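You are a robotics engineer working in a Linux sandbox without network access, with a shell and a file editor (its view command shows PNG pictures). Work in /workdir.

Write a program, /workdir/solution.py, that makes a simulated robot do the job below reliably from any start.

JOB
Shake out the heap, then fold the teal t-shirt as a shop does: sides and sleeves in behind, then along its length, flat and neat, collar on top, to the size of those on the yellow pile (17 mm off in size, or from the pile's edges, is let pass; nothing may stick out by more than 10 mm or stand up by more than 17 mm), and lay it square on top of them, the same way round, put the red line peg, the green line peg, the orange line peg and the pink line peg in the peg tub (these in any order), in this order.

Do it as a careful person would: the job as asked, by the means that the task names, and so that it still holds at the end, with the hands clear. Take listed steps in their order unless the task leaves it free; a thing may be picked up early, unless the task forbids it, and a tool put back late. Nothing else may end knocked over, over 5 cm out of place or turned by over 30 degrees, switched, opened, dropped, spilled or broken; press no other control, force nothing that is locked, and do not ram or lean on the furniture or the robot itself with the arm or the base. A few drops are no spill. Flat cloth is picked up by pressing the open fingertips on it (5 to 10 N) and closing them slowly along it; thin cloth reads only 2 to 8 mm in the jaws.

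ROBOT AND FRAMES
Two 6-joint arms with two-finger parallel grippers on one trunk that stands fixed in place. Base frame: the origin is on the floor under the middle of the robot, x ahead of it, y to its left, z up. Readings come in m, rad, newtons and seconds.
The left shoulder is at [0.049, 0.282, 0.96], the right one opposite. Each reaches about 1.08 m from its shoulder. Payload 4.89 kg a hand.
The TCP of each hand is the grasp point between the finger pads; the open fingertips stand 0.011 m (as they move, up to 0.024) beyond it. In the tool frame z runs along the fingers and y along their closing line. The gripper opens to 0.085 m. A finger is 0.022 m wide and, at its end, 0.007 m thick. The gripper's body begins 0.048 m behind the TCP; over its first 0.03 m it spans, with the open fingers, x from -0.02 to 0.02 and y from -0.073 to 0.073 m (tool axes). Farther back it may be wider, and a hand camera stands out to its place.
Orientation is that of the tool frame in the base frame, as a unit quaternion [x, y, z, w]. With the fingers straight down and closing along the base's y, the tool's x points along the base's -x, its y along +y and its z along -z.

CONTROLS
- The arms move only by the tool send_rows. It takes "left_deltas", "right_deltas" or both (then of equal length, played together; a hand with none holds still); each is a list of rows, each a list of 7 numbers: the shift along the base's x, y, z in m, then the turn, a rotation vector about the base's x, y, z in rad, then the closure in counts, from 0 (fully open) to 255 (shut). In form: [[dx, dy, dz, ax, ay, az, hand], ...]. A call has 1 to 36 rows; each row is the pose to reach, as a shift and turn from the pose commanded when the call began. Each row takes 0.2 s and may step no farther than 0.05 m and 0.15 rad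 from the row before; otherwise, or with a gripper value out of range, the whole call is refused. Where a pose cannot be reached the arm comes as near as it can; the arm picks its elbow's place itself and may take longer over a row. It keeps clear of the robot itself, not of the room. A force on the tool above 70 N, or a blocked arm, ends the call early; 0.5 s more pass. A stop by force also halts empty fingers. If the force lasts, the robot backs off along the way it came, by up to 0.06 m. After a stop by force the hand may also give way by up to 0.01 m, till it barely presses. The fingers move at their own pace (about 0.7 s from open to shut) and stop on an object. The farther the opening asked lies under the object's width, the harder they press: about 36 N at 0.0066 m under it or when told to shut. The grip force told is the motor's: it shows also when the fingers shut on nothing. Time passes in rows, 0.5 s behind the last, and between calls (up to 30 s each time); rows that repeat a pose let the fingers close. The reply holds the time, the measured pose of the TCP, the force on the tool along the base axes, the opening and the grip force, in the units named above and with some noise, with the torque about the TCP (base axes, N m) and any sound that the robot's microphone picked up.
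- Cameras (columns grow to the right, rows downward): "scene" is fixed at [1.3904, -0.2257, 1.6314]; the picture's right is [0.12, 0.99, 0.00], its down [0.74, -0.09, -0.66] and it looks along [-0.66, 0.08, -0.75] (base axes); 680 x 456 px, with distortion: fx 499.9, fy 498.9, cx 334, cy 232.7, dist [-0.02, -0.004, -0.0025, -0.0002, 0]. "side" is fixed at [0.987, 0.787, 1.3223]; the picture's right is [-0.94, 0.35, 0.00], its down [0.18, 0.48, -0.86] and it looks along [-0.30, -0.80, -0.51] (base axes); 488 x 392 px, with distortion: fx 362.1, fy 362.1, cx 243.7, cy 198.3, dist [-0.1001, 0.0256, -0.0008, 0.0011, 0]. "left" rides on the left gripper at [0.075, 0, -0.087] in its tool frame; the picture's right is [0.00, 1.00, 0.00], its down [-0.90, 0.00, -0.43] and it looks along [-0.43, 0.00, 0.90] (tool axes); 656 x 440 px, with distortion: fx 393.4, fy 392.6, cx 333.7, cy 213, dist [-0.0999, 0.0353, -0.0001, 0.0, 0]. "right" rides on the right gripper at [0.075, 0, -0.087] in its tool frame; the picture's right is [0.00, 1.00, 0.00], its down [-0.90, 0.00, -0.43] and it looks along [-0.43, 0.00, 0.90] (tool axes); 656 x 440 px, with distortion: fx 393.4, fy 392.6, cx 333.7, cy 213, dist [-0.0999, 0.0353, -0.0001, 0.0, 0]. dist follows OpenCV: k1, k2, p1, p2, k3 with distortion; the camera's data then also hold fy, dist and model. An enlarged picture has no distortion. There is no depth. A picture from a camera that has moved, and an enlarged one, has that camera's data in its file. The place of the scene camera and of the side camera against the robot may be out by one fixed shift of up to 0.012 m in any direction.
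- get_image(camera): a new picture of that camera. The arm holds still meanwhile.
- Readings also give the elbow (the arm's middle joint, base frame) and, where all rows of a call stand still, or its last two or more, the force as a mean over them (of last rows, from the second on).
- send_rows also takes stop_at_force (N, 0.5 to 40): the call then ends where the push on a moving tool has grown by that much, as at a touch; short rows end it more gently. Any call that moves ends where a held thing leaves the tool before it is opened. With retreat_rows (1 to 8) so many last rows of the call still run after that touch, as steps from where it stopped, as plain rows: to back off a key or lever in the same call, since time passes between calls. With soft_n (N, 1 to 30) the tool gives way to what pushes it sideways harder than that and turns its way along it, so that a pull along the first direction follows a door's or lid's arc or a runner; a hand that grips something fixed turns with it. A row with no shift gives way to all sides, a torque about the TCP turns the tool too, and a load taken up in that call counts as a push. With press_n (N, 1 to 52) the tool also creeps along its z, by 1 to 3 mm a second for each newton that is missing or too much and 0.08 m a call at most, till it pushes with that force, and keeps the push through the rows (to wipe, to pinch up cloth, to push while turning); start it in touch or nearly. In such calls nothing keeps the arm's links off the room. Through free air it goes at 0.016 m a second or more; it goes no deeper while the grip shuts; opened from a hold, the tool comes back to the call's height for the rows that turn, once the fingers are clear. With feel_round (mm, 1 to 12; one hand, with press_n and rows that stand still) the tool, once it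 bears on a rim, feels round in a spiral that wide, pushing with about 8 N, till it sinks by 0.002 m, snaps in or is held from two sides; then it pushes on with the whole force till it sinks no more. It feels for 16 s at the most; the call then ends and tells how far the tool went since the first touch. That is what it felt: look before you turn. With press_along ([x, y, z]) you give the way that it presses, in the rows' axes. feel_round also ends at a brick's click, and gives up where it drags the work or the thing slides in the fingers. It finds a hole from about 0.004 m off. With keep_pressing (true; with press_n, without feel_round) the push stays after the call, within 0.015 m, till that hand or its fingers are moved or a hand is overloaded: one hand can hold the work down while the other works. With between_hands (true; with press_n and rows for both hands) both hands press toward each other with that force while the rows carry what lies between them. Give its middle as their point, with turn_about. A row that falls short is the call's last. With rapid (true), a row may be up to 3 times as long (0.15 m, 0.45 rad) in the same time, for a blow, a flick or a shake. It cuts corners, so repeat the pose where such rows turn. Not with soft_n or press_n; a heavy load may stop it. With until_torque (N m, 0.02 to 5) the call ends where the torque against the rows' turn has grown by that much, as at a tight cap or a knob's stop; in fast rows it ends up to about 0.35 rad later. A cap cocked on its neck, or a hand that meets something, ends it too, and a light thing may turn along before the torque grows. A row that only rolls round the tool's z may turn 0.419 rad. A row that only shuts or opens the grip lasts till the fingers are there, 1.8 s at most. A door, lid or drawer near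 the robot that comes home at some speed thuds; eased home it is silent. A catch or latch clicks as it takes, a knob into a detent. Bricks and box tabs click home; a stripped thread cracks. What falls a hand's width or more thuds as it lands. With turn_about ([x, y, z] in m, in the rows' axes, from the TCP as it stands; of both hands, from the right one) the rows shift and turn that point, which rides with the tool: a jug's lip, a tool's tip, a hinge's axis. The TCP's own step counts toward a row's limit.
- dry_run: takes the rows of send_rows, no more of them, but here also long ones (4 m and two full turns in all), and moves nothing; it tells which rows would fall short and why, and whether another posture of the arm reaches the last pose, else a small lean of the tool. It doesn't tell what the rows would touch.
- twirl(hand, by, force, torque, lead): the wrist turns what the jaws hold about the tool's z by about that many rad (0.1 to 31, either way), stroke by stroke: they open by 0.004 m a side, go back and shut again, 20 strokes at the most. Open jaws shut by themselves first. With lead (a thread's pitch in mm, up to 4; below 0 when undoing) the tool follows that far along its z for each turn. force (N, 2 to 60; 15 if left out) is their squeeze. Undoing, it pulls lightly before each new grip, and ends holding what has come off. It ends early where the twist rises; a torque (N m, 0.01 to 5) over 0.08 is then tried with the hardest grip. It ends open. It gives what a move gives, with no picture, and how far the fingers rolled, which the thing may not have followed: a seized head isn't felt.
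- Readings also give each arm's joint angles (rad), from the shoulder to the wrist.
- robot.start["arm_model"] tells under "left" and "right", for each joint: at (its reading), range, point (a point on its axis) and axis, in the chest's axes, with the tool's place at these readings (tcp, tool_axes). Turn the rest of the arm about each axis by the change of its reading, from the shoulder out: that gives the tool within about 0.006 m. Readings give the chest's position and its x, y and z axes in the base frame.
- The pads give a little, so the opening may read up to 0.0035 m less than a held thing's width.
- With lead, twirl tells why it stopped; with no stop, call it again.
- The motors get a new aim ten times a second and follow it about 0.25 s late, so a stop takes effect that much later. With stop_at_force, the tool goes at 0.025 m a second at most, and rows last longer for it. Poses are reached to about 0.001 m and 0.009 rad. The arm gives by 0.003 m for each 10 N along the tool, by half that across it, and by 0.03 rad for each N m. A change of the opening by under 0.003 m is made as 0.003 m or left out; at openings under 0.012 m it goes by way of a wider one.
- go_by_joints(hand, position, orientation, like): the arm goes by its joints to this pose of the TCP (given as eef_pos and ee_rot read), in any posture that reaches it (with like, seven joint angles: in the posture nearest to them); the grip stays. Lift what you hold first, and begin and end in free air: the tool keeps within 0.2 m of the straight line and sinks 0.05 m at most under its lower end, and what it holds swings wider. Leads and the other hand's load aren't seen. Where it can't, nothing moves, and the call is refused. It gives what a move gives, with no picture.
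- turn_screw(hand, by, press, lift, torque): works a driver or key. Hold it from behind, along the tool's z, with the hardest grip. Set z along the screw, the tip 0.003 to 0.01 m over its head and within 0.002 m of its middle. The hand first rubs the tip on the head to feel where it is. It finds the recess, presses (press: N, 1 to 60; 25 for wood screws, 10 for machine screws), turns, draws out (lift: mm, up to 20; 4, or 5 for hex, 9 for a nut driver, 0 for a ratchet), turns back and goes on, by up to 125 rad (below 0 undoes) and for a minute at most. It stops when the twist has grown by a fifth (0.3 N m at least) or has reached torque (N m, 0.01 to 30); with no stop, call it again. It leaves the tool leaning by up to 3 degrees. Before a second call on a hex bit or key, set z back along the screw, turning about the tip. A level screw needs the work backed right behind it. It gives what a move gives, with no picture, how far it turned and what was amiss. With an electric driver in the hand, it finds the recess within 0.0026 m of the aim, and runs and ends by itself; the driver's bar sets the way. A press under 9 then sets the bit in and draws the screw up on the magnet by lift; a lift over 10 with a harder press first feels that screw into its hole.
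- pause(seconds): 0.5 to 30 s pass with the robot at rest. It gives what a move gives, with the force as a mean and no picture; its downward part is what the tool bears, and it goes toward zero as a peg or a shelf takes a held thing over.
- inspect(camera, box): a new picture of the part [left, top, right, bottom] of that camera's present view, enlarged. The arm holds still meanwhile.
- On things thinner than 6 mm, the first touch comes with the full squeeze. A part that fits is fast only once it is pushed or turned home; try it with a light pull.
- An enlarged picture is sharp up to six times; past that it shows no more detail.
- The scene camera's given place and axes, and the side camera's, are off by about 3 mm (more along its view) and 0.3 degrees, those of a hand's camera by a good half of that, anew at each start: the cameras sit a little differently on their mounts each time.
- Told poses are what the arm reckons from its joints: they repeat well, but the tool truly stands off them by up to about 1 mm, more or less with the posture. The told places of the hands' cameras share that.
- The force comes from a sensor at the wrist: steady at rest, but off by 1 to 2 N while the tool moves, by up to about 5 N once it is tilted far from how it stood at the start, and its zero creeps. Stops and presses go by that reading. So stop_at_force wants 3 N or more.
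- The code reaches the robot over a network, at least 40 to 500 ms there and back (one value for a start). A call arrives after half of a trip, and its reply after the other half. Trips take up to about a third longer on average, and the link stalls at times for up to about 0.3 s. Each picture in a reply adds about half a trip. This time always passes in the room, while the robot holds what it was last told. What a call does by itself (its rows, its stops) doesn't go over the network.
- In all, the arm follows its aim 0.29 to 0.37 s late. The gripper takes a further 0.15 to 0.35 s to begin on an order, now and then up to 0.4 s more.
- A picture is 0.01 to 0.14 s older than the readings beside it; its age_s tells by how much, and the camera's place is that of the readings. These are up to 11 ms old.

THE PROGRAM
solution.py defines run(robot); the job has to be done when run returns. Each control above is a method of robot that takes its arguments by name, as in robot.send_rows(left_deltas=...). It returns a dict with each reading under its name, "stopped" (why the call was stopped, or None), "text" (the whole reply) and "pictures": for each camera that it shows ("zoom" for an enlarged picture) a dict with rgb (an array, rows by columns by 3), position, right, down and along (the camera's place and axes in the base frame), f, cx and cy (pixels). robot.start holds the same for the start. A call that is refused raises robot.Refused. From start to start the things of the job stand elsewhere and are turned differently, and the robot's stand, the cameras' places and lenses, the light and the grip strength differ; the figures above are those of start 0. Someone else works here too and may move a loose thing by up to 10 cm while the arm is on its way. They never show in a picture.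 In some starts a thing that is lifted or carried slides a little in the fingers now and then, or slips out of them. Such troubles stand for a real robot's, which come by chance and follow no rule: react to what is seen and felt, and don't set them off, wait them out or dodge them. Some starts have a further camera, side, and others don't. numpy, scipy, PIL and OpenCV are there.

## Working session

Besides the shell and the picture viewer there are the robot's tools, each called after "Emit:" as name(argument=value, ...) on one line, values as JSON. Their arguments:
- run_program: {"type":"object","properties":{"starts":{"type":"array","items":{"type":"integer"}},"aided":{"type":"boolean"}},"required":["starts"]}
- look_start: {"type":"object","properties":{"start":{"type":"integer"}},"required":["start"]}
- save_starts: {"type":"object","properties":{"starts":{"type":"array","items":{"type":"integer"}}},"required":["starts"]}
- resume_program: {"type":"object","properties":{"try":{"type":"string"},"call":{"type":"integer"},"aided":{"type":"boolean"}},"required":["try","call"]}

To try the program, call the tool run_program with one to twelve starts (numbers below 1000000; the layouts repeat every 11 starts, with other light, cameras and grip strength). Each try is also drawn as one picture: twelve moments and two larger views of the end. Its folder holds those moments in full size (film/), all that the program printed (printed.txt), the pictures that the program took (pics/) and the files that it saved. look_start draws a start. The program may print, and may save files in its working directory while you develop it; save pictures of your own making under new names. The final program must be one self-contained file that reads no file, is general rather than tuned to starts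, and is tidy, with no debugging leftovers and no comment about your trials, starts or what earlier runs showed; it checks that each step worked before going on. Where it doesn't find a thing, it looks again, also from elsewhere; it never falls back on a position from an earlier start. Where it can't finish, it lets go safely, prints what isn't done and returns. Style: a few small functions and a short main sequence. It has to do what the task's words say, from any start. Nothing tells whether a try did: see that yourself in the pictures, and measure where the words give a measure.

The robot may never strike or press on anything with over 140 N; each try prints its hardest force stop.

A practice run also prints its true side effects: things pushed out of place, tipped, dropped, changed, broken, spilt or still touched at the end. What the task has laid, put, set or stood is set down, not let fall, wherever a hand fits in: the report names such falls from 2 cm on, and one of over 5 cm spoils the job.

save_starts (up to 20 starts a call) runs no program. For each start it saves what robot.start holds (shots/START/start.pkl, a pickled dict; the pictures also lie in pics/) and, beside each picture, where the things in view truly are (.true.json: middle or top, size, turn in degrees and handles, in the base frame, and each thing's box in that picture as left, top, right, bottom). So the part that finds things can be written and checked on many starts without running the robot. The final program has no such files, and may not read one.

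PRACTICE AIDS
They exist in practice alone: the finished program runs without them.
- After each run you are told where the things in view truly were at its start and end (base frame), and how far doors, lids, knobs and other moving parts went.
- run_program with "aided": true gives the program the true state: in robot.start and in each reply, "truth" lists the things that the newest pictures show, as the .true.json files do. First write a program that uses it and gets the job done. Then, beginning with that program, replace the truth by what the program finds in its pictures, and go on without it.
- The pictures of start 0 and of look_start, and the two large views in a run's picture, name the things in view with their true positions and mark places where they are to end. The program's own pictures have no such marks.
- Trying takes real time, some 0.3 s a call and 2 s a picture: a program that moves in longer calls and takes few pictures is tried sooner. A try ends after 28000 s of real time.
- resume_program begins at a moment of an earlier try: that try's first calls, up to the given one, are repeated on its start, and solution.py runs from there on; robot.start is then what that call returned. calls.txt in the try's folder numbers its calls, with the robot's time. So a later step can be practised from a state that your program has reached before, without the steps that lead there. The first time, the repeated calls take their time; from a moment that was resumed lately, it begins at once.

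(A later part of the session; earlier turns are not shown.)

```bash
cd /workdir; sed -n 330,700p dev/prog.py
```

```text
    matches = []
    for z in levels:
        a, b = [g / np.sqrt(cv2.GaussianBlur(g * g, (0, 0), 2) + 1e-5) for g in (grain(p, z) for p in pictures)]
        matches.append(cv2.GaussianBlur(a * b, (0, 0), 4))
    return cv2.medianBlur(np.float32(levels[np.argmax(matches, axis=0)]), 5)


def cells(view, colour):
    return np.uint8(view == list(TINTS).index(colour))


def outlines(mask, bridge=1):
    """Outlines of the patches in a mask, as points on the table, the largest first."""
    mask = cv2.morphologyEx(cv2.medianBlur(mask, 3), cv2.MORPH_CLOSE, np.ones((bridge, bridge), np.uint8))
    found = sorted(cv2.findContours(mask, cv2.RETR_EXTERNAL, cv2.CHAIN_APPROX_NONE)[0], key=cv2.contourArea)
    return [GRID[c[:, 0, 1], c[:, 0, 0]] for c in reversed(found)]


def filled(outline):
    corners = np.int32(np.round((outline - GRID[0, 0]) / CELL)[:, ::-1])
    return cv2.fillPoly(np.zeros(GRID.shape[:2], np.uint8), [corners], 1)


def covered(outline):
    return filled(cv2.convexHull(np.float32(outline))[:, 0])


def middle(outline):
    return GRID[filled(outline) > 0].mean(0)


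def area(outline):
    return cv2.contourArea(np.float32(outline))


def box(outline):
    """Centre, bearing of the long sides, and (width, length) of the tightest rectangle."""
    centre, size, angle = cv2.minAreaRect(np.float32(outline))
    return np.array(centre), wrap(angle + 90 * (size[1] > size[0]), 180), np.sort(size)


def find(view, colour, least=0.005):
    """The outline of the largest patch of a colour, or None if it covers less than `least` square metres."""
    found = outlines(cells(view, colour), bridge=3)
    return found[0] if found and area(found[0]) > least else None


def find_peg(view, colour):
    """The outline of a peg, or None. The shirt's print is left out, and the orange blur around red."""
    mask, shirt = cells(view, colour), find(view, "teal")
    if colour == "orange":
        mask &= 1 - cv2.dilate(cv2.medianBlur(cells(view, "red"), 3), np.ones((7, 7), np.uint8))
    if shirt is not None:
        mask &= 1 - cv2.dilate(covered(shirt), np.ones((7, 7), np.uint8))
    for outline in outlines(mask, bridge=7):
        centre, _, (width, length) = box(outline)
        if centre[0] > 0.56 and width < 0.045 and 0.035 < length < 0.085 and area(outline) > 0.0004:
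            return outline
    return None


def survey(bot, mid, apart=0.125):
    """Raise both hands, open, over the line y = mid and see the table with both their cameras."""
    up = {h: spot(q, max(q[2], 0.83), q[3], opening=q[6]) for h, q in bot.poses().items()}
    out = {h: spot([min(q[0], 0.8), mid + SIDE[h] * max(0.16, SIDE[h] * (q[1] - mid))], max(q[2], 0.9), q[3],
                   opening=OPEN) for h, q in up.items()}
    bot.move(*plan([up, out], bot.poses()), pair([0.63, mid], 1.196, 2 * apart, yaw=0, opening=OPEN))
    left, right = [colours(bot.picture(h), TABLE + 0.006) for h in SIDE]
    return np.where(GRID[..., 1] > mid, left, right)


def look_down(bot, hand, xy, z):
    """A picture from as straight above a point as the hand can get; the other hand stands back."""
    other, = set(SIDE) - {hand}
    poses = np.array([[xy[0] - 0.06 - 0.0048 * tilt, xy[1], z, 0, 0, tilt, bot.opening[hand]]
                      for tilt in range(-22, 45, 11)])
    bot.move({hand: poses[np.argmin(np.maximum(0, arm(hand, poses)[1]))],
              other: spot([0.55, SIDE[other] * max(0.3, SIDE[other] * xy[1] + 0.4)], 1.15, opening=OPEN)})
    return bot.picture(hand)


def locate(bot, hand, colour, near, z):
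    """The outline of a large thing, seen from above. If it is not near that place, the scene camera is asked."""
    for _ in range(3):
        if near is not None:
            outline = find(colours(look_down(bot, hand, near, z + 0.26), z), colour)
            if outline is not None and np.linalg.norm(middle(outline) - near) < 0.04:
                return outline
        if near is None or outline is None:
            outline = find(colours(bot.picture("scene"), z), colour)
        near = None if outline is None else middle(outline)
    raise Trouble(f"nothing {colour} is to be seen")


# ---------------------------------------------------------------- the shirt's shape

def traced(corners):
    return np.vstack([np.linspace(a, b, int(np.linalg.norm(b - a) / 0.003) + 1, endpoint=False)
                      for a, b in zip(corners[:-1], corners[1:])])


HALF_SHIRT = np.array([(0, 0.006), (0.05, 0), (0.15, 0.052), (0.24, 0.105), (0.19, 0.18), (0.15, 0.17),
                       (0.148, 0.415), (0, 0.415)])
SLEEVE_TIP, HEM_CORNER = HALF_SHIRT[3], HALF_SHIRT[6]
SHIRT = traced(np.vstack([HALF_SHIRT, (HALF_SHIRT * [-1, 1])[-2::-1]]))
ONE_SIDE = SHIRT[(SHIRT[:, 0] < 0.07) & (SHIRT[:, 1] < 0.38)]
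LAID = SHIRT[(SHIRT[:, 0] < 0) | (SHIRT[:, 1] < 0.26)]  # the far hem corner may be tucked under


class Frame:
    """Places on a shirt: across its middle line, and along that from the collar to the hem."""

    def __init__(self, outline, origin, along):
        self.outline, self.origin, self.along = outline, origin, along
        self.across = np.array([along[1], -along[0]])
        self.points = (outline - origin) @ np.array([self.across, along]).T

    def at(self, across, along):
        return self.origin + across * self.across + along * self.along

    def crossing(self, axis, value):
        """The two outermost places where the outline meets a line of the frame."""
        others = self.points[abs(self.points[:, axis] - value) < 0.004, 1 - axis]
        if not len(others):
            raise Trouble("the shirt is out of shape")
        return np.array([others.min(), others.max()])

    def sides(self, along):
        return self.crossing(1, along)

    def ends(self, across):
        return self.crossing(0, across)

    def corner(self, guess, outward):
        """The point of the outline near a guess that lies farthest in a direction."""
        off = np.linalg.norm(self.points - guess, axis=1)
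        return self.outline[np.argmax(self.points @ outward - (off > off.min() + 0.03))]


def fit(outline, model):
    """Lay a model outline on a seen one. Gives the mean misfit and the shirt's frame."""
    tree, fits = cKDTree(outline), []
    points = model @ [1, 1j]
    seen = outline @ [1, 1j]
    for turn, centre in itertools.product(np.exp(2j * np.pi * np.arange(12) / 12),
                                          (points.mean(), points.mean() / 2 + 0.1j, 0.2j)):
        shift = seen.mean() - turn * centre
        for scale in np.geomspace(0.05, 0.006, 30):
            moved = turn * points + shift
            off, nearest = tree.query(np.c_[moved.real, moved.imag])
            weights = 1 / (1 + (off / scale) ** 2)
            a, b = np.average(points, weights=weights), np.average(seen[nearest], weights=weights)
            turn = np.exp(1j * np.angle(weights @ ((seen[nearest] - b) * np.conj(points - a))))
            shift = b - turn * a
        fits.append((np.minimum(off, 0.03).mean(), shift, turn))
    misfit, shift, turn = min(fits, key=lambda f: f[0])
    return misfit, Frame(outline, np.array([shift.real, shift.imag]), np.array([-turn.imag, turn.real]))


def shows_print(view, outline):
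    return (covered(outline) & cells(view, "red")).sum() * CELL ** 2 > 0.0004


# ---------------------------------------------------------------- handling the shirt

def pinch(bot, ways, least=0.002):
    """Pinch the cloth at the first of these ways, again where it reads thinner than `least`.

    Gives the poses for the other ways.
    """
    at = ways[0]
    over = {h: shifted(s, [0, 0.06 * SIDE[h] * (len(at) > 1), 0.085]) for h, s in at.items()}
    poses = plan([over, {h: shifted(s, 0.04 * UP) for h, s in at.items()}, *ways], bot.poses(), True)
    bot.move(*poses[:2], {h: shifted(q, 0.01 * UP) for h, q in poses[2].items()}, poses[2])
    squeeze(bot, list(at), least)
    return poses[3:]


def squeeze(bot, hands, least):
    opening = bot.opening[hands[0]]
    for again in range(3):
        if again:
            bot.slide_fingers(hands, min(OPEN, opening + 0.008 * again), 5)
        bot.slide_fingers(hands, 0, 9.5 if again else K.get('force', 7))
        log('PINCH', again, least, [bot.width(h) for h in hands])  #dev
        hands = [h for h in hands if bot.width(h) < least]
        if not hands:
            return
    if not all(bot.holds(h) for h in hands):
        raise Trouble("the fingers caught no cloth")


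def release(bot, away=(0, 0), opening=0.026, depth=0.03):
    """Open both hands a little and draw them off the cloth."""
    ease = np.r_[0.004 * np.array(away), 0.004]
    bot.move(*[{h: shifted(q, k * ease, k * opening) for h, q in bot.poses().items()} for k in (0.5, 1)])
    back = {}
    for h, q in bot.poses().items():
        along_fingers = shifted(q, ease + 0.008 * UP - depth * rotation(q).as_matrix()[:, 2])
        back[h] = along_fingers if arm(h, along_fingers)[1][0] < 0.004 else shifted(q, 0.04 * UP)
    bot.move(back)


def let_go(bot, mid):
    """After trouble: set down what the hands still hold, in the working room, and open them."""
    now = bot.poses()
    bot.carry({h: spot(q, max(q[2], 0.9), q[3], opening=q[6]) for h, q in now.items()})
    if any(bot.holds(h) for h in SIDE):
        bot.carry(*[{h: spot([x, mid + 0.13 * SIDE[h]], z, q[3], opening=q[6]) for h, q in now.items()}
                    for x, z in ((0.8, 1.1), (0.72, TABLE + 0.05))])
        release(bot)


def see_shirt(bot, mid):
    """The shirt's outline, and whether its print shows."""
    view = survey(bot, mid)
    outline = find(view, "teal")
    if outline is None or np.linalg.norm(middle(outline) - [0.8, mid]) > 0.2:
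        return locate(bot, "right", "teal", None if outline is None else middle(outline), TABLE + 0.004), False
    return outline, shows_print(view, outline)


def within_tip(outline, tip):
    """A point to pinch just inside a tip of the cloth, and the bearing from the tip inward."""
    inward = unit(middle(outline[np.linalg.norm(outline - tip, axis=1) < 0.05]) - tip)
    return tip + 0.021 * inward, bearing(inward)


def loose_tip(outline, corner=None):
    """The tip in the right hand's reach that sticks out farthest, or that is nearest to a known corner."""
    out = np.linalg.norm(outline - middle(outline), axis=1)
    peaks = out >= np.max([np.roll(out, k) for k in range(-15, 16)], axis=0)
    far = np.linalg.norm(outline - arm_base("right")[:2], axis=1)
    if corner is not None:
        return outline[np.argmax(out - np.linalg.norm(outline - corner, axis=1) - 100 * np.maximum(0, far - 1.08))]
    return outline[np.argmax(out + peaks - 100 * np.maximum(0, far - 0.96))]


def pinch_one(bot, hand, xy, inward):
    """Pinch the cloth at one point, where it may lie on other folds or on the pile."""
    wishes = [spot(xy, TABLE + 0.002, inward + turn, opening=0.044) for turn in (90, 60, 120, 30, 150, 0)]
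    wish = min(wishes, key=lambda s: arm(hand, plan([{hand: s}], bot.poses(), True)[0][hand])[1][0] > 0)
    poses = plan([{hand: shifted(wish, z * UP)} for z in (0.14, 0.06, 0)], bot.poses(), True)
    bot.move(*poses[:2])
    bot.feel_down(hand, TABLE + 0.001)
    squeeze(bot, [hand], 0.002)


def shake_out(bot, mid, xy, inward):
    """Shake the shirt by one point, take its lowest corner as well, and lay it out drawn taut between the two.

    Gives the place of that corner.
    """
    bot.carry({"left": spot([0.55, max(0.4, xy[1] + 0.4)], 1.15, opening=OPEN)})
    pinch_one(bot, "right", xy, inward)
    bot.nudge(["right"], (-0.01, 0, 0.05))
    bot.carry(*[{"right": spot(p, z)} for p, z in (
        (xy - [0.05, 0], 0.99), ((0.76, (xy[1] + mid + 0.1) / 2), 1.2), ((0.76, mid + 0.1), 1.2))], either_way=True)
    bot.shake(["right"], 0.05 * UP)
    bot.carry(*[{"right": spot([0.76, mid + y], z)} for y, z in K['rope']])
    bot.carry({"left": spot([0.68, mid + 0.15], 1.08, opening=OPEN)})
    rope = find(colours(bot.picture("left"), TABLE + 0.006), "teal")
    if rope is None:
        raise Trouble("the shirt is not under the right hand")
    end = rope[rope[:, 1] > rope[:, 1].max() - 0.025]
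    lowest = end[np.argmax(end @ toward(58))]  # where the end lies blunt, the corner is on its far side
    xy = lowest + 0.62 * (within_tip(rope, lowest)[0] - lowest)
    log('ROPE', lowest, xy)  #dev
    pinch(bot, [{"left": spot(xy, TABLE + 0.002, bearing(xy - bot.pose("right")[:2]) - 90, opening=0.044)}])
    span = np.linalg.norm(bot.pose("left")[:3] - bot.pose("right")[:3])
    bot.carry(pair([0.73, mid], 0.98, 0.85 * span, yaw=0), pair([0.68, mid], 1.1, span - 0.015, yaw=0))
    span -= 0.015
    while span < 0.52 and bot.reading["right_contact_force"][1] - bot.reading["left_contact_force"][1] < 2.6:
        span += 0.015
        bot.carry(pair([0.68, mid], 1.1, span, yaw=0))
    bot.carry(*[pair([0.87, mid - 0.005] - back * toward(18), z, span, 18, yaw=0)
                for back, z in ((0.32, 1.06), (0.3, 0.93), (0.19, 0.83), (0.02, 0.78), (0, 0.75))])
    corner = bot.pose("left")[:2]
    release(bot)
    return corner


def lay_by_side(bot, mid, upper, lower, turn_over):
    """Hang the shirt by two points of its near side and draw it flat onto the table, collar to the right."""
    centre, span, facing = (upper + lower) / 2, np.linalg.norm(lower - upper), bearing(lower - upper) - 90
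    ways = [pair(centre, TABLE + 0.002, span, facing, opening=0.04),
            pair(centre + 0.02 * toward(facing), TABLE + 0.1, span, facing)]
    span += 0.006
    ways.append(pair(centre + 0.05 * toward(facing), 1.0, span, 0.6 * facing))
    if turn_over:
        path = [(0.68, 1.22, 0), (0.56, 1.24, 0), (0.56, 1.18, 0), (0.62, 1.1, 0), (0.85, 0.87, 0),
                (0.96, 0.785, 0), (0.99, 0.755, 0)]
    else:
        path = [(0.85, 1.22, 0), (1.02, 1.22, 30), (1.03, 1.17, 30), (0.98, 1.1, 30), (0.75, 0.87, 30),
                (0.625, 0.785, 40), (0.595, 0.752, 40)]
    poses = pinch(bot, ways + [pair([x, mid - 0.02], z, span, lean=lean) for x, z, lean in path])
    bot.move(*poses[:3])
    bot.shake(SIDE, 0.03 * UP)
    bot.move(*poses[3:])
    release(bot, (1 if turn_over else -1, 0))


def sleeve_and_hem(shirt):
    """Where to pinch the near side of a shirt that lies open there."""
    sleeve = shirt.corner(SLEEVE_TIP * [-1, 1], [-1, -0.3])
    hem = shirt.corner(HEM_CORNER * [-1, 1], [-0.7, 0.7])
    down_side = unit(hem - sleeve)
    inward = toward(bearing(down_side) - 90)
    return sleeve + 0.018 * inward + 0.008 * down_side, hem + 0.011 * inward - 0.04 * down_side


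def as_strip(outline):
    """The frame of a shirt that lies lengthwise, collar to the right, or None."""
    centre, axis, (_, length) = box(outline)
    along = toward(axis % 180)
    strip = Frame(outline, centre - along * length / 2, along)
    return strip if 0.39 < length < 0.48 and 70 < axis % 180 < 135 else None


def spread(bot, mid):
    """Get the shirt to lie open, face up, collar to the right. Gives its frame."""
    lays, corner = 0, None
    for _ in range(K['looks']):
        outline, face_up = see_shirt(bot, mid)
        if _ == K['looks'] - 1 and K.get('stop'): log('FIT', [0, 0, 0], face_up); return  #dev
        (whole, shirt), (one, side), strip = fit(outline, LAID), fit(outline, ONE_SIDE), as_strip(outline)
        other, mirrored = fit(outline, ONE_SIDE * [-1, 1])
        log('FIT', np.round([whole, one, other], 4), face_up, shirt.origin, bearing(shirt.along), bearing(side.along))  #dev
        lays += 1
        if whole < 0.007 and face_up and area(outline) > 0.118 and 85 < bearing(shirt.along) < 125:
            return shirt
        if one < 0.006 and 15 < bearing(side.along) < 130 and lays < 4:
            lay_by_side(bot, mid, *sleeve_and_hem(side), turn_over=not face_up)
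        elif strip and face_up and lays < 2:
            log('OPEN')  #dev
            lay_by_side(bot, mid, *[strip.at(strip.sides(u)[0] + 0.013, u) for u in (0.065, 0.385)], turn_over=True)
        else:
            holds = [(frame.at(s * 0.19, 0.1), bearing(-s * frame.across))
                     for misfit, frame, s in ((one, side, -1), (other, mirrored, 1)) if misfit < 0.006]
            holds = [h for h in holds if np.linalg.norm(h[0] - arm_base("right")[:2]) < 1.0]
            hold = holds[0] if holds else within_tip(outline, loose_tip(outline, corner))
            log('TIP', *hold, len(holds))  #dev
            lays, corner = 1, shake_out(bot, mid, *hold)
    raise Trouble("the shirt does not lie open")


def fold_line(shirt, at_shoulder, at_hem):
    """Where the line of a side fold meets the shoulder and the hem: (middle, length, facing)."""
    shoulder = shirt.at(at_shoulder, shirt.ends(at_shoulder)[0] + 0.02)
    hem = shirt.at(at_hem, shirt.ends(at_hem)[1] - 0.018)
    return (shoulder + hem) / 2, np.linalg.norm(hem - shoulder), bearing(hem - shoulder) - 90


def fold_near_side(bot, mid, shirt):
    """Lift the shirt by the near fold line, so that side and sleeve hang behind, and lay it down on them."""
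    centre, span, facing = fold_line(shirt, -K['f'][0], -K['f'][1])
    ways = [pair(centre, TABLE + 0.002, span, facing, opening=K['w'])]
    span += K['taut']
    ways += [pair(centre + on * toward(facing), TABLE + z, span, facing) for on, z in ((0.04, 0.1), (0.2, 0.3))]
    ways += [pair([0.635, mid - 0.02] + on * toward(15), TABLE + z, span, 15, lean=lean) for on, z, lean in (
        (0.33, 0.36, 25), (0.345, 0.33, 25), (0.33, 0.26, 25), (0.27, 0.2, 25), (0.13, 0.105, 30),
        (0.035, 0.04, 40), (0, 0.006, 40))]
    poses = pinch(bot, ways, 0.0033)
    bot.move(*poses[:3])
    bot.shake(SIDE, 0.025 * UP)
    bot.move(*poses[3:])
    release(bot, -toward(15), 0.024)


def fold_far_side(bot, mid):
    """Lift the far fold line till side and sleeve hang free, and lay it down on them."""
```

```bash
cd /workdir; sed -n 700,1040p dev/prog.py
```

```text
    """Lift the far fold line till side and sleeve hang free, and lay it down on them."""
    outline, face_up = see_shirt(bot, mid)
    misfit, shirt = fit(outline, np.c_[np.maximum(SHIRT[:, 0], -np.mean(K['f'])), SHIRT[:, 1]])
    log('FIT2', misfit, shirt.origin, bearing(shirt.along))  #dev
    if misfit > 0.009 or not face_up or not 70 < bearing(shirt.along) < 130:
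        raise Trouble("the first side is not folded in")
    centre, span, facing = fold_line(shirt, shirt.sides(0.08)[0] + K['W'][0], shirt.sides(0.36)[0] + K['W'][1])
    ways = [pair(centre, TABLE + 0.002, span, facing, opening=K['w'])]
    ways += [pair(centre - back * toward(facing), TABLE + z, span + K['taut'], facing, lean=-lean)
             for back, z, lean in K['tuck']]
    bot.move(*pinch(bot, ways, 0.0033), step=0.04)
    release(bot, toward(facing), 0.024)


def see_strip(bot, mid):
    """The frame of the shirt once both sides are folded in."""
    outline, face_up = see_shirt(bot, mid)
    strip = as_strip(outline)
    log('STRIP', strip and [round(np.ptp(strip.sides(u)) * 1e3) for u in (0.05, 0.12, 0.22, 0.32, 0.38)], box(outline)[2])  #dev
    if not (strip and face_up and 0.13 < box(outline)[2][0] < 0.24):
        raise Trouble("the sides are not folded in neatly")
    return strip


PILE_STEP = np.array([-0.005, 0.033, 4])  # x, y and turn


class Pile:
    """Where the yellow pile was last seen: its middle, and the bearing of its collar."""

    def __init__(self, bot):
        outline = find(survey(bot, 0, 0.33), "yellow")
        self.centre, self.pushed = None if outline is None else middle(outline), 0
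        self.look(bot)

    def look(self, bot):
        """The collar is in the half with the more seams."""
        outline = locate(bot, "right", "yellow", self.centre, PILE_TOP - 0.006)
        self.centre, axis, _ = box(outline)
        seams = cv2.GaussianBlur(grain(bot.picture("right"), PILE_TOP), (0, 0), 0.8) ** 2
        far, near = [seams[np.linalg.norm(GRID - self.centre - s * 0.055 * toward(axis), axis=2) < 0.04].mean()
                     for s in (1, -1)]
        log('PILE', self.centre, axis, _, np.round(np.sqrt([far, near]), 4))  #dev
        self.collar = axis if near < 2 * far else axis + 180

    def at(self, to_collar, to_left):
        return self.centre + to_collar * toward(self.collar) + to_left * toward(self.collar + 90)

    def push(self, bot, steps):
        """Slide the pile by so many PILE_STEPs, with the open right fingers against its side."""
        ways = []
        for done, off, z in ((0, 0.07, 0.13), (0, 0.035, 0.007), (0, 0.005, 0.007), (1, 0.005, 0.007),
                             (1, 0.035, 0.007), (1, 0.07, 0.13)):
            *centre, collar = np.r_[self.centre, self.collar] + done * steps * PILE_STEP
            on = np.sign(steps) * toward(collar + 90)
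            ways.append({"right": spot(centre - (FOLDED[0] / 2 + off) * on, TABLE + z, collar + 90, 33 * on, 0.08)})
        poses = plan(ways, bot.poses(), True)
        bot.move(*poses[:2])
        bot.move(*poses[2:5], step=0.012)
        bot.move(poses[5])
        self.centre, self.collar, self.pushed = np.array(centre), collar, self.pushed + steps

    def bring_in_reach(self, bot):
        """Slide the pile over, if need be, till the left hand reaches its collar."""
        for steps in range(6):
            *centre, collar = np.r_[self.centre, self.collar] + steps * PILE_STEP
            wish = pair(centre + 0.115 * toward(collar), PILE_TOP + 0.215, 0.075, collar)["left"]
            if arm("left", choices("left", wish)[0][0])[1][0] < 0.004:
                break
        if steps:
            self.push(bot, steps)
            self.look(bot)


def fold_onto_pile(bot, strip, pile):
    """Lift the strip by its middle, so that the hem half hangs behind, and lay it on the pile, collar first.

    The hands lean further toward each other while it hangs, which keeps the side folds from opening.
    """
    near, far = strip.sides(FOLDED[1])
    centre, span = strip.at((near + far) / 2, K['al']), far - near - 2 * K['inset']
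    d = (K['wy'] - 0.056) / 2
    facing, to_collar, (a, b) = bearing(-strip.along), -strip.along, K['inward']
    ways = [pair(centre, TABLE + 0.004, span, facing, inward=a, opening=K['wy'])]
    span += K['tauty']
    ways += [pair(centre + on * to_collar - [back, 0], TABLE + z, span, facing, inward=min(a + 11 * k, b))
             for on, back, z, k in ((0.02, 0, 0.05, 0), (0.08, 0.01, 0.135, 1), (0.12, 0.035, 0.255, 1))]
    lifted, high = centre + 0.12 * to_collar - [0.035, 0], PILE_TOP + 0.25
    turned, start = np.array([0.7, max(lifted[1], -0.1)]), pile.at(0.115, 0)
    ways += [pair(lifted + (turned - lifted) * k, high, span, facing + (pile.collar - facing) * k,
                  inward=min(a + 11 * j, b)) for k, j in ((0.25, 1), (0.5, 2), (0.75, 2), (1, 3))]
    ways += [pair(turned + (start - turned) * k, high, span, pile.collar, inward=b) for k in (0.5, 1)]
    lay = [pair(pile.at(on + d * k, -0.002), PILE_TOP + z - d * (1 - k), span, pile.collar, lean=lean,
                inward=b if k < 1 else a + 11)
           for (on, z, lean), k in zip(K['lay'], (0, 0, 0.5, 1, 1))]
    poses = pinch(bot, ways + lay, 0.005)
    bot.move(*poses[:-len(lay)])
    bot.move(*poses[-len(lay):], step=0.03)
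    release(bot, -toward(pile.collar), 0.028, 0.03 + 1.5 * d)
    bot.nudge(SIDE, (-0.02, 0, 0.05))


def take_off_pile(bot, mid, pile, packet):
    """Lift the folded shirt by the tips of its collar and draw it out in the working room."""
    start, span, facing, end = min(packet.ends(at)[1] for at in (-0.055, 0.055)) - 0.011, 0.105, -72, [0.79, mid - 0.17]
    ways = [pair(pile.at(start, 0), PILE_TOP + 0.008, span, pile.collar, 115, inward=22, opening=0.028)]
    ways += [pair(pile.at(on, 0), PILE_TOP + z, span + 0.004, pile.collar, 115, inward=22)
             for on, z in ((0.06, 0.1), (-0.05, 0.3), (-0.05, 0.45))]
    ways += [pair(end - back * toward(facing), TABLE + z, span + 0.004, turn, 115, inward=22) for back, z, turn in (
        (0.2, 0.49, facing / 2), (0.4, 0.46, facing), (0.4, 0.38, facing), (0.36, 0.31, facing),
        (0.15, 0.12, facing), (0.035, 0.035, facing), (0, 0.008, facing))]
    bot.move(*pinch(bot, ways))
    release(bot, toward(facing))


class Packet:
    """The folded shirt as seen on the pile. Its points are taken to the right and toward the collar."""

    def __init__(self, bot, pile):
        bot.carry({h: spot(q, max(q[2], 0.95), q[3], opening=OPEN) for h, q in bot.poses().items()})
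        log('VIEWS', *pile.centre, pile.collar)  #dev
        pictures = [look_down(bot, "right", pile.centre + [0.03, 0.06 * s], PILE_TOP + 0.29) for s in (1, -1)]
        view = np.where(GRID[..., 1] > pile.centre[1], *[colours(p, PILE_TOP + 0.012) for p in pictures])
        outline = find(view, "teal")
        if outline is None or not shows_print(view, outline) or area(outline) > 0.06:
            raise Trouble("the shirt does not lie folded on the pile")
        self.frame = Frame(outline, pile.centre, toward(pile.collar))
        self.out = np.array([self.frame.points.max(0), -self.frame.points.min(0)]) - FOLDED / 2
        self.bare = (cells(view, "yellow") > covered(outline)).sum() * CELL ** 2
        inner = cv2.erode(covered(outline), np.ones((15, 15), np.uint8)) > 0
        self.cells, self.heights = GRID[inner], heights(pictures, PILE_TOP + np.arange(0, 0.07, 0.002))[inner]
        self.top = np.percentile(self.heights, 98) - PILE_TOP
        log('END', np.round((self.out.sum(0) + FOLDED) * 1e3), 'right far left near', np.round(self.out.ravel() * 1e3), 'top', round(self.top * 1e3), 'bare', round(self.bare * 1e4))  #dev

    def miss(self):
        """By how much it misses the limits of size, place and height; 0 or less if it keeps them."""
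        return max(abs(self.out.sum(0)).max() - 0.017, -self.out.min() - 0.017, self.out.max() - 0.01,
                   self.top - 0.036, (self.bare - 0.008) / FOLDED[1])

    def bumps(self, count):
        """Its highest places, some way apart."""
        near = cdist(self.cells[::7], self.cells) < 0.014
        places, levels = self.cells[::7], np.array([np.percentile(self.heights[k], 30) for k in near])
        for _ in range(count):
            xy = places[np.argmax(levels)]
            levels[np.linalg.norm(places - xy, axis=1) < 0.036] = 0
            yield xy

    def strokes(self):
        """For each side that lies too far out or in: where along it to press, and from where to where to draw."""
        found = []
        for side, out in zip((1, -1), self.out[:, 0]):
            across, along = self.frame.points.T * [[side], [1]]
            along = np.clip(np.median(along[across > across.max() - 0.005]), -0.06, 0.06)
            start = FOLDED[0] / 2 + min(out, 0.012) - 0.02
            if out > K['limits'][0] or out < K['limits'][1]:
                found.append((along, side * start, side * (start - 1.5 * np.clip(out, -0.012, 0.012))))
        return found

    def fold_corners(self):
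        return [self.cells[np.argmax(self.cells @ (s * self.frame.across - self.frame.along))] for s in (1, -1)]


def pat(bot, pile, xy):
    """Press one place of the folded shirt down."""
    bot.carry(*[{"right": spot(xy, PILE_TOP + z, pile.collar, opening=0.022)} for z in (0.075, 0.028)],
              either_way=True)
    bot.feel_down("right", PILE_TOP + 0.003, 12)
    bot.nudge(["right"], 0.06 * UP)


def stroke(bot, pile, along, start, end):
    """Press on one side of the folded shirt, with the open fingers held along it, and draw it in or out."""
    poses = plan([{"right": spot(pile.at(along, -start), PILE_TOP + z, pile.collar + 90, opening=0.05)}
                  for z in (0.075, 0.03)], bot.poses(), True)
    bot.move(*poses)
    bot.feel_down("right", PILE_TOP + 0.002, K['stroke'])
    q, by = bot.pose("right"), np.r_[(start - end) * toward(pile.collar + 90), 0]
    log('STROKE', np.round([along, start, end, q[2] - PILE_TOP], 3))  #dev
    bot.send([{"right": shifted(q, k * by)} for k in (0.25, 0.5, 0.75, 1, 1)])
    bot.nudge(["right"], 0.06 * UP)


def neaten(bot, pile):
    """Pat the shirt on the pile down and draw its sides to the pile's. Gives how it then lies."""
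    packet = Packet(bot, pile)
    for again in range(4):
        bumps = [*packet.bumps(4), *packet.fold_corners()] if not again else list(packet.bumps(3 * (packet.top > 0.033)))
        strokes = packet.strokes() if again else []
        if not bumps + strokes or packet.miss() > 0.03:
            break
        for xy in bumps:
            pat(bot, pile, xy)
        for way in strokes:
            stroke(bot, pile, *way)
        packet = Packet(bot, pile)
    return packet


def fold_shirt(bot, mid, pile):
    """Fold the shirt onto the pile, anew if a step fails. Tells whether it lies there as it should."""
    packet = None
    for attempt in range(K['tries']):
        nextknobs(attempt)  #dev
        try:
            if packet:
                packet, frame = None, packet.frame
                take_off_pile(bot, mid, pile, frame)
            shirt = spread(bot, mid)
            if attempt and K.get('stop'): return  #dev
            fold_near_side(bot, mid, shirt)
            fold_far_side(bot, mid)
            survey(bot, mid)
            pile.look(bot)
            pile.bring_in_reach(bot)
            fold_onto_pile(bot, see_strip(bot, mid), pile)
            packet = neaten(bot, pile)
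            if packet.miss() <= 0.001 and not K.get('again'):
                return True
        except Trouble as trouble:
            print("Folding:", trouble)
            log('TROUBLE', trouble)  #dev
            let_go(bot, mid)
    return False


# ---------------------------------------------------------------- the pegs

def take_peg(bot, colour, outline):
    """Grip a peg across its middle with the left hand and lift it."""
    hand = "left"
    for _ in range(4):
        centre, axis, _ = box(outline)
        bot.carry({hand: spot(centre, TABLE + 0.12, axis, opening=0.06)}, either_way=True)
        outline = find_peg(colours(bot.picture(hand), TABLE + 0.014), colour)
        if outline is None:
            raise Trouble(f"the {colour} peg is not where it was seen")
        if np.linalg.norm(box(outline)[0] - centre) < 0.015:
            break
    centre, axis, _ = box(outline)
    log('PEG', colour, *box(outline))  #dev
    bot.carry(*[{hand: spot(centre, TABLE + z, axis, opening=0.04)} for z in (0.07, 0.036)])
    if bot.feel_down(hand, TABLE - 0.003) > TABLE + 0.016:
        raise Trouble(f"the fingers do not get down beside the {colour} peg")
    bot.nudge([hand], 0.004 * UP)
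    bot.nudge([hand], opening=0)
    bot.nudge([hand], 0.09 * UP)
    if not 0.006 < bot.width(hand) < 0.032:
        raise Trouble(f"the {colour} peg is not in the fingers")


def set_peg_down(bot, xy, axis, highest):
    """Lower the peg till it touches, and let go only if that is no higher than `highest`."""
    hand = "left"
    bot.carry(*[{hand: spot(xy, TABLE + z, axis)} for z in (0.11, 0.064)], either_way=True)
    if bot.feel_down(hand, TABLE - 0.003) > highest:
        raise Trouble("the peg met something on its way down")
    bot.nudge([hand], 0.001 * UP, max(bot.width(hand), 0.015) + 0.011)
    bot.nudge([hand], 0.09 * UP)


def free_place(view, mid):
    """A place on the left of the working room that is clear of the pegs and the tub."""
    taken = sum(cells(view, colour) for colour in (*PEGS, "blue", "teal"))
    room = cv2.distanceTransform(1 - cv2.medianBlur(taken, 3), cv2.DIST_L2, 3)
    x, y = GRID.transpose(2, 0, 1)
    allowed = (0.6 < x) & (x < 0.8) & (mid + 0.33 < y) & (y < mid + 0.45)
    return GRID[allowed][np.argmax(room[allowed])]


def put_peg_back(bot, place):
    """After trouble: lift the left hand and lay aside a peg that it still holds."""
    bot.nudge(["left"], UP * max(0, TABLE + 0.11 - bot.pose("left")[2]))
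    if bot.holds("left"):
        set_peg_down(bot, place, 0, np.inf)


def make_room(bot, pile):
    """Choose the middle line of the room between pile and tub, and lay aside the pegs that are in it."""
    least = max(pile.at(end * FOLDED[1] / 2, FOLDED[0] / 2)[1] for end in (1, -1)) + 0.235
    for _ in range(6):
        view = survey(bot, 0, 0.33)
        tub = find(view, "blue")
        most = least if tub is None else tub[:, 1].min() - 0.255
        mid = np.clip(0, least, most) if least < most else (least + most) / 2
        pegs = {colour: find_peg(view, colour) for colour in PEGS}
        pegs = [(c, o) for c, o in pegs.items() if o is not None and (o @ [-0.2, 1]).min() < mid + 0.1]
        log('ROOM', mid, least, most, [p[0] for p in pegs])  #dev
        if not pegs:
            break
        place = free_place(view, mid)
        try:
            take_peg(bot, *pegs[0])
            set_peg_down(bot, place, 0, TABLE + 0.02)
        except Trouble as trouble:
            print("Laying a peg aside:", trouble)
            put_peg_back(bot, place)
    return mid


def pegs_to_tub(bot, mid):
    """Lay the pegs in the tub, two side by side and two across those. Gives those that are not in it."""
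    inside, tub = [], None
    for _ in range(10):
        view = survey(bot, 0, 0.33)
        seen = find(view, "blue")
        tub = middle(seen) if seen is not None else tub
        pegs = {colour: find_peg(view, colour) for colour in PEGS}
        pegs = {c: o for c, o in pegs.items() if o is not None and (tub is None or np.linalg.norm(box(o)[0] - tub) > 0.06)}
        inside = [colour for colour in inside if colour not in pegs]
        if not pegs:
            break
        colour = min(pegs, key=lambda c: box(pegs[c])[0][0])
        try:
            take_peg(bot, colour, pegs[colour])
            tub, axis, _ = box(locate(bot, "left", "blue", tub, TABLE + 0.034))
            log('TUB', tub, axis, _)  #dev
            offset, turn = [(0.022, 0), (-0.022, 0), (0.017, 90), (-0.017, 90)][len(inside)]
            if not bot.holds("left"):
                raise Trouble(f"the {colour} peg slipped out")
            set_peg_down(bot, tub + offset * toward(axis + turn + 180 * (axis < 0)), axis + turn + 90, TABLE + 0.046)
            inside.append(colour)
        except Trouble as trouble:
            print("Putting a peg in the tub:", trouble)
            put_peg_back(bot, free_place(view, mid))
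    return [colour for colour in PEGS if colour not in inside]


def run(robot):
    return guarded(main, robot)  #dev
def main(robot):  #dev
    bot = Bot(robot)
    pile = Pile(bot)
    pile.bring_in_reach(bot)
    mid = make_room(bot, pile)
    fold_shirt(bot, mid, pile)
    if pile.pushed:
        pile.push(bot, -pile.pushed)
    if K.get('pegs'):  #dev
        print('left out:', pegs_to_tub(bot, mid))
```

```bash
cd /tmp/t; ls; cat lw2.py; cat /workdir/dev/sim.py; cat /workdir/dev/ed.py; cat /workdir/dev/ends.py
```

```text
bm.py
c1.py
c2.py
c3.py
c3b.py
c4.py
col.py
e1.py
e2.py
e3.py
e4.py
e5.py
e6.py
f1.py
f2.py
f3.py
fits.pkl
h1.py
hc.py
log.txt
lw.py
lw2.py
mv.py
org.py
org2.py
pk.py
r0.py
r1.py
rp.py
rq.py
s1.py
s2.py
see1.py
states.pkl
tilts.py
v10.py
y1.py
y2.py
import sys; sys.path.insert(0,'/workdir/dev')
from surv import *
import prog as P, pickle
from multiprocessing import Pool
LOWER=P.SHIRT[P.SHIRT[:,1]>0.21]
X=pickle.load(open('/tmp/t/states.pkl','rb'))
def f(s): return [P.fit(s['o'],m) for m in(P.LAID,P.ONE_SIDE,P.ONE_SIDE*[-1,1],LOWER)]
if __name__=='__main__':
    with Pool(4) as p: F=p.map(f,X)
    pickle.dump(F,open('/tmp/t/fits.pkl','wb'))
    for s,F in zip(X,F):
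        K=s['K']; ss=np.linalg.norm(K[2]-K[3])>0.36 and abs(K[2,1]-K[3,1])>0.3; m,fr=F[3]; b=P.bearing(fr.along)%360
        if ss or (m<0.007 and 150<b<240): print(s['id'],'ss' if ss else '--',np.round([x[0]*1e3 for x in F],1),round(b),round(P.area(s['o']),3))
"""kinematic stand-in that draws flat pictures of a layout; catches slips in the code and reach problems"""
import sys,json,glob,os,time; sys.path[:0]=['/workdir/dev']
import numpy as np, cv2
from scipy.spatial.transform import Rotation as Rot
from geo import project
import prog,aid,lib,knobs
from prog import toward,SHIRT
RGB={'red':(200,50,45),'green':(50,130,60),'orange':(220,110,40),'pink':(220,120,160)}
def rect(c,a,l,w): u,v=toward(a),toward(a+90); return np.array([c+u*l/2*i+v*w/2*j for i,j in((1,1),(1,-1),(-1,-1),(-1,1))])
class Sim:
    class Refused(Exception): pass
    def __init__(s,n,script=None):
        th=json.load(open(f'/workdir/shots/{n%11}/pics/000_scene.true.json'))['things']; g=lambda k:[t for t in th if k in t['name']]
        s.S={'t':0.0,'stopped':None,'left_eef_pos':[0.5,0.25,1.05],'right_eef_pos':[0.52,-0.2,1.03]}
        for h in('left','right'): s.S.update({h+'_ee_rot':[0,1,0,0],h+'_width':0.085,h+'_contact_force':[0,0,0]})
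        s.start=dict(s.S); s.pegs={t['name'].split()[0]:[np.array(t['centre'][:2]),t['yaw']+90] for t in g('line peg')}; s.held=None
        y=g('yellow'); s.pile=(np.array(y[0]['centre'][:2]),y[0]['yaw']+90) if y else (np.array([0.718,-0.517]),-5)
        t=g('tub')[0]; s.tub=np.array(t.get('top',t.get('centre'))[:2])
        K=np.array(g('teal')[0]['own_corners'])[:,:2]; c=np.array(g('teal')[0]['centre'][:2]); s.shirt=cv2.convexHull(np.float32([*K[2:],*rect(c,0,0.12,0.12)]))[:,0]; s.print=None; s.z=0.742
        s.script=script or ['diag','flat','half','strip','packet','strip','down','diag','flat','half','strip','packet']; s.closed=set()
    def lay(s,what):
        mid=(s.S['left_eef_pos'][1]+s.S['right_eef_pos'][1])/2; P=SHIRT.copy(); f=aid.K['f'][0]+0.006; s.z=0.745
        o,a={'diag':((0.755,mid-0.195),62),'flat':((0.83,mid-0.19),108),'down':((0.88,mid-0.21),90),'half':((0.76,mid-0.19),105),'strip':((0.77,mid-0.19),105),'packet':(s.pile[0]+0.114*toward(s.pile[1]),s.pile[1]+180),'heap':((0.75,mid),0)}[what]
        if what in('half','strip'): P[:,0]=np.clip(P[:,0],-f,1 if what=='half' else f)
        if what=='down': P[:,0]=np.clip(P[:,0],-1,f)
        if what=='packet': P=np.clip(P,[-0.094,0],[0.094,0.228])+[float(os.environ.get('OFF',0)),0]; s.z=0.797
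        if what=='heap': P=P*0.4
        a=toward(a); M=np.array([[a[1],-a[0]],a]); s.shirt=o+P@M; s.print=None if what in('down','heap') else o+rect(np.array([0,0.2]),0,0.09,0.025)@M
        if what=='diag': s.shirt-=np.outer(np.maximum(0,(s.shirt-[0.88,mid])@toward(18)),toward(18)); s.shirt[:,1]=np.maximum(s.shirt[:,1],mid-0.24)
    def send_rows(s,**k):
        lim=3 if k.get('rapid') else 1; s.S['stopped']=None; start=np.array(s.S['right_eef_pos'])
        for h in('left','right'):
            r=k.get(h+'_deltas')
            if r is None: continue
            r=np.array(r); assert 1<=len(r)<=36; p=np.vstack([np.zeros(6),r[:,:6]]); R=Rot.from_rotvec(p[:,3:])
            assert np.linalg.norm(np.diff(p[:,:3],axis=0),axis=1).max()<=0.05*lim,'step'
            assert (R[1:]*R[:-1].inv()).magnitude().max()<=0.15*lim,'turn'
            assert r[:,6].min()>=0 and r[:,6].max()<=255
            P=s.S[h+'_eef_pos']+r[-1,:3]; s.S[h+'_eef_pos']=list(P); s.S[h+'_ee_rot']=list((R[-1]*Rot.from_quat(s.S[h+'_ee_rot'])).as_quat()); s.S[h+'_width']=max(0.006,0.085*(1-r[-1,6]/255)); n=len(r)
            if r[-1,6]==255 and h not in s.closed:
                s.closed.add(h); near=[c for c,v in s.pegs.items() if np.linalg.norm(v[0]-P[:2])<0.012]
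                if near and h=='left' and 'press_n' not in k: s.held=near[0]
                elif h=='right': s.cloth=True
            if s.held and h=='left': s.pegs[s.held][0]=P[:2].copy(); s.S['left_width']=0.017
            if r[-1,6]<255 and h in s.closed:
                s.closed.discard(h)
                if h=='left': s.held=None
                if h=='right' and 'press_n' not in k and s.script: s.lay(s.script.pop(0))
        if s.closed=={'right'} and abs(s.S['right_eef_pos'][2]-0.865)<0.02 and not any(v for v in k if v.startswith('left')) and s.S['right_eef_pos'][0]<0.8:
            y=s.S['right_eef_pos'][1]; s.shirt=np.array([(0.76,y),(0.85,y+0.2),(0.82,y+0.35),(0.7,y+0.3),(0.68,y+0.1)]); s.print=None; s.z=0.745
        if 'right_deltas' in k and 'left_deltas' not in k and not s.closed:
            for p in start+np.array(k['right_deltas'])[:,:3]:
                v=toward(s.pile[1]+90); e=(p[:2]-s.pile[0])@v
                if p[2]<0.775 and abs((p[:2]-s.pile[0])@toward(s.pile[1]))<0.05 and abs(e)<0.11: s.pile=(p[:2]-v*np.sign(e)*0.11,prog.wrap((Rot.from_quat(s.S['right_ee_rot'])*prog.DOWN.inv()).as_euler('ZXY',degrees=True)[0]-90,180))
        d=s.S['left_eef_pos'][1]-s.S['right_eef_pos'][1]; s.S['right_contact_force']=[0,5*(d>0.415),0]
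        s.S['t']+=0.2*n+0.7; return dict(s.S)
    def get_image(s,camera):
        if camera=='scene': p=dict(position=np.array([1.39,-0.22,1.63]),right=np.array([0.12,0.99,0]),down=np.array([0.74,-0.09,-0.66]),along=np.array([-0.66,0.08,-0.75]),f=500,cx=334,cy=232)
        else:
            M=Rot.from_quat(s.S[camera+'_ee_rot']).as_matrix(); p=dict(position=s.S[camera+'_eef_pos']+M@[0.075,0,-0.087],right=M[:,1],down=M@[-0.903,0,-0.43],along=M@[-0.43,0,0.903],f=393,cx=333,cy=213)
        im=np.full((440,656,3),(200,156,106),np.uint8)
        def poly(P,z,c):
            P=np.c_[P,np.full(len(P),z)]
            if ((P-p['position'])@p['along']).min()>0.03: cv2.fillPoly(im,[np.int32(project(p,P).round())],c)
        poly(rect(s.tub,90,0.13,0.11),0.775,(100,120,140)); poly(rect(*s.pile,0.229,0.189),0.778,(200,156,75)); poly(rect(s.pile[0]+0.05*toward(s.pile[1]),s.pile[1],0.004,0.08),0.782,(150,117,54))
        poly(s.shirt,s.z,(70,112,96))
        if s.print is not None: poly(s.print,s.z,RGB['red'])
        for c,(xy,a) in s.pegs.items():
            if c!=s.held: poly(rect(xy,a,0.06,0.02),0.754,RGB[c])
        s.S['t']+=0.3; return {**s.S,'pictures':{camera:{**p,'rgb':im}}}
if __name__=='__main__':
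    prog.heights=lambda p,l:np.full(prog.GRID.shape[:2],0.782+float(os.environ.get('TOP',0.03)))+0.002*np.sin(prog.GRID[...,0]*60)
    for n in map(int,sys.argv[1:]):
        aid.startno=lambda:n; lib.log('=====',n); t=time.time(); sc=os.environ.get('SCRIPT'); f=Sim(n,sc and sc.split(',')); prog.run(f); lib.log('=====T',round(f.S['t']),round(time.time()-t),f.script,f.pile)
s=open('/workdir/dev/prog.py').read()
def rep(a,b):
    global s
    assert s.count(a)==1,(s.count(a),a); s=s.replace(a,b)
def block(first,nxt,new):
    global s
    i=s.index(first); j=s.index(nxt,i); s=s[:i]+new+s[j:]
def save(): open('/workdir/dev/prog.py','w').write(s)
"""end pictures, stereo heights and edges of runs: python3 ends.py 013"""
import sys,glob,ast,json,re,os; sys.path.insert(0,'/workdir/dev')
from geo import *; from mont import *; from stereo import heights
import prog as P
PILES={0:(.718,-.517,-5),1:(.746,-.199,3),2:(.72,-.287,-12),3:(.726,-.279,-13),4:(.70,-.21,4),5:(.699,-.179,-6),6:(.706,-.416,8),7:(.72,-.38,6),8:(.702,-.345,4),9:(.717,-.303,25),10:(.691,-.411,1)}
def turned(p,G,a):
    c,s=np.cos(np.radians(a)),np.sin(np.radians(a)); R=np.array([[c,s,0],[-s,c,0],[0,0,1]]); q=dict(p); q['position']=R@(p['position']-[*G,0])
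    for k in('right','down','along'): q[k]=R@p[k]
    return q
BOX=(-0.15,0.15,-0.135,0.135); res=0.0012
def tealmask(im):
    l=np.log(cv2.GaussianBlur(im.astype(np.float32),(0,0),1)+8); m=((l[...,2]-l[...,1])<-0.12).astype(np.uint8)*(im.sum(2)>60); m=cv2.morphologyEx(m.astype(np.uint8),cv2.MORPH_OPEN,np.ones((3,3),np.uint8))
    c=max(cv2.findContours(m,0,1)[0],key=cv2.contourArea); return cv2.drawContours(m*0,[c],0,1,-1)
def one(a,b,G,az):
    a,b=turned(load(a),G,az),turned(load(b),G,az); H,q=heights(a,b,BOX,np.arange(0.775,0.85,0.0015),res,6)
    im=ortho(a,0.795,*BOX,res); m=tealmask(im)&tealmask(ortho(b,0.795,*BOX,res))
    V=cv2.applyColorMap(np.clip((H-0.782)/0.05*255,0,255).astype(np.uint8),cv2.COLORMAP_TURBO); V[m==0]=0
    k=cv2.erode(m,np.ones((13,13),np.uint8))>0; r,c=np.nonzero(m); x=BOX[1]-r*res; y=BOX[3]-c*res
    px=lambda u,v:(int((BOX[3]-v)/res),int((BOX[1]-u)/res)); cv2.rectangle(im,px(0.1145,0.0945),px(-0.1145,-0.0945),(255,255,255),1)
    wid=[round(np.ptp(y[abs(x-(x.min()+u))<0.003])*1e3) if (abs(x-(x.min()+u))<0.003).any() else 0 for u in(0.02,0.08,0.14,0.19)]
    return im,V,'%.0fx%.0f far%+.0f near%+.0f left%+.0f right%+.0f w%s h%s'%(np.ptp(y)*1e3,np.ptp(x)*1e3,x.max()*1e3-114.5,-x.min()*1e3-114.5,y.max()*1e3-94.5,-y.min()*1e3-94.5,wid,np.percentile((H[k]-0.782)*1e3,[50,90,98]).round())
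if __name__=='__main__':
  A=[];L=[]
  for D in sorted(sum([glob.glob(f'/workdir/runs/{a}*') for a in sys.argv[1:]],[])):
    n=int(D.split('start')[-1]); T=open(D+'/log.txt').read().splitlines()
    ps=sorted(glob.glob(D+'/pics/*right.png'))[-sum(l.startswith('pic right') for l in T):]
    for m,e in enumerate([i for i,l in enumerate(T) if l.startswith('VIEWS')]):
        last=lambda tag:[l for l in T[:e] if l.startswith(tag)][-1]
        *G,az=PILES[n%11] if n%11 else map(float,T[e].split()[1:4]); G=np.array(G); k=sum(l.startswith('pic right') for l in T[:e])
        im,V,txt=one(ps[k],ps[k+1],G,az); S=[t for t in ast.literal_eval([l for l in T[e:] if l.startswith("pic right")][0].split(' ',2)[2]) if 'teal' in t['name']]
        own=[l for l in T[e:] if l.startswith('END')][0][4:].replace('right far left near','').replace('.','').replace('  ',' ')
        if 'v' in os.environ: print('     own',own)
        print(f'{n}.{m}',txt.replace(',','').replace('.',''),'top',S and round((S[0]['top_z']-0.782)*1e3),'strip',last('STRIP')[7:30].replace(',',''),'Y',re.sub(r'0\.00?|[][,]','',last('PINCH 0 0.005')[14:]))
        if "VIEWS" not in "".join(T[e+1:]) or "all" in os.environ: A.append(np.vstack([im,V[20:-20:2,:]])); L.append(f"{n}.{m}")
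  mont(A,6 if len(A)<13 else 8,'/workdir/v/a.png',1,L)
```

```bash
cd /workdir; cat dev/flow.py; cat dev/surv.py; ls runs | tail -15; ls runs/024_start776* | head -30; python3 dev/flow.py 024 | cut -c1-260 | head -40
```

```text
"""step summary of runs: python3 flow.py 021"""
import sys,glob,re,ast
for D in sorted(sum([glob.glob(f'/workdir/runs/{a}*') for a in sys.argv[1:]],[])):
    out=D[-3:]
    for l in open(D+'/log.txt'):
        n=[float(v) for v in re.findall(r'-?\d+\.?\d*(?:e-?\d+)?',l[4:])] if l[:3] in('FIT','PIN','END') else 0
        if l.startswith('VARY'): out+=' ||'
        elif l.startswith('FIT '): out+=' %s%d/%d'%('U' if 'True' in l else 'D',n[0]*1e3,n[1]*1e3)
        elif l.startswith('TIP'): out+=' tip'+l.split()[-1]
        elif l.startswith('OPEN'): out+=' open'
        elif l.startswith('FIT2'): out+=' H'
        elif l.startswith('STRIP'): out+=' S'
        elif l.startswith('END'): out+=' E'
        elif l.startswith('PINCH') and n[0]>0: out+=' re'
        elif l.startswith('TROUBLE'): out+=' X(%s)'%l[8:30].strip()
        elif l.startswith('Trace'): out+=' CRASH'
    print(out)
"""survey pictures that go with log lines, true corners marked: python3 surv.py TAG index cols run..."""
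import sys,glob,ast,os; sys.path.insert(0,'/workdir/dev')
from geo import *; from mont import *
def at(D,tag,idx,truth=False):
    T=open(D+'/log.txt').read().splitlines(); e=[i for i,l in enumerate(T) if l.startswith(tag+' ')]; out=[]
    for i in (e if idx=='all' else [e[int(j)] for j in idx.split(',') if int(j)<len(e)]):
        k=[sum(l.startswith('pic '+c) for l in T[:i]) for c in('left','right')]
        out.append([load(sorted(glob.glob(D+f'/pics/*{c}.png'))[j]) for c,j in zip(('left','right'),k)])
        if truth: out[-1].append([t for t in ast.literal_eval([l for l in T[:i] if l.startswith('pic ')][-1].split(' ',2)[2]) if 'teal' in t['name']])
    return out
def fused(l,r,S,res=0.002):
    mid=(l['position'][1]+r['position'][1])/2
    im=np.hstack([top(l,0.746,(0.54,1.13,mid,mid+0.3),res,False),top(r,0.746,(0.54,1.13,mid-0.3,mid),res,False)])
    im=np.uint8(255*(im/255.)**0.8)
    for j,p in enumerate(S[0]['own_corners'] if S else []): cv2.circle(im,(int((mid+0.3-p[1])/res),int((1.13-p[0])/res)),3,(255,0,255) if j<2 else (0,255,255),-1)
    return im
if __name__=='__main__':
    A=[];L=[]
    for D in sorted(sum([glob.glob(f'/workdir/runs/{a}') for a in sys.argv[4:]],[])):
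        for tag,idx in zip(sys.argv[1].split('+'),sys.argv[2].split('+')):
            for j,(l,r,S) in enumerate(at(D,tag,idx,True)):
                A.append(fused(l,r,S,float(os.environ.get('RES',0.002)))); L.append(D.split('start')[-1]+'.'+str(j))
    mont(A,int(sys.argv[3]),'/workdir/v/a.png',1,L)
023_start773
023_start774
023_start775
024_start776
024_start777
024_start778
024_start779
024_start780
024_start781
024_start782
024_start783
024_start784
024_start785
024_start786
024_start787
calls.txt
film
film.png
log.txt
pics
printed.txt
solution.py
776 || D24/16 tip0 U7/2 U5/3 re H re S E E E E E
777 || D23/16 tip0 U7/2 U5/3 H S E E E E E
778 || D23/16 tip0 U9/3 U4/2 H S E E E E E
779 || D24/16 tip0 U6/2 U4/2 re re H S E E E E E
780 || D24/16 tip0 U9/3 U7/5 U8/6 tip1 X(the shirt does not lie)
781 || D23/16 tip0 U9/3 U5/3 H S E E E E E
782 || D23/16 tip0 U8/3 U4/2 H S E E E
783 || D23/16 tip0 U7/2 U5/2 re H re S E E E E E
784 || D23/16 tip0 U9/3 U3/2 H S E E E E E
785 || D23/16 tip0 U10/3 U5/2 H S E E
786 || D23/16 tip0 U7/3 U5/2 H re S E E E E
787 || D23/16 tip0 U6/2 U4/2 H S E E E E E
```

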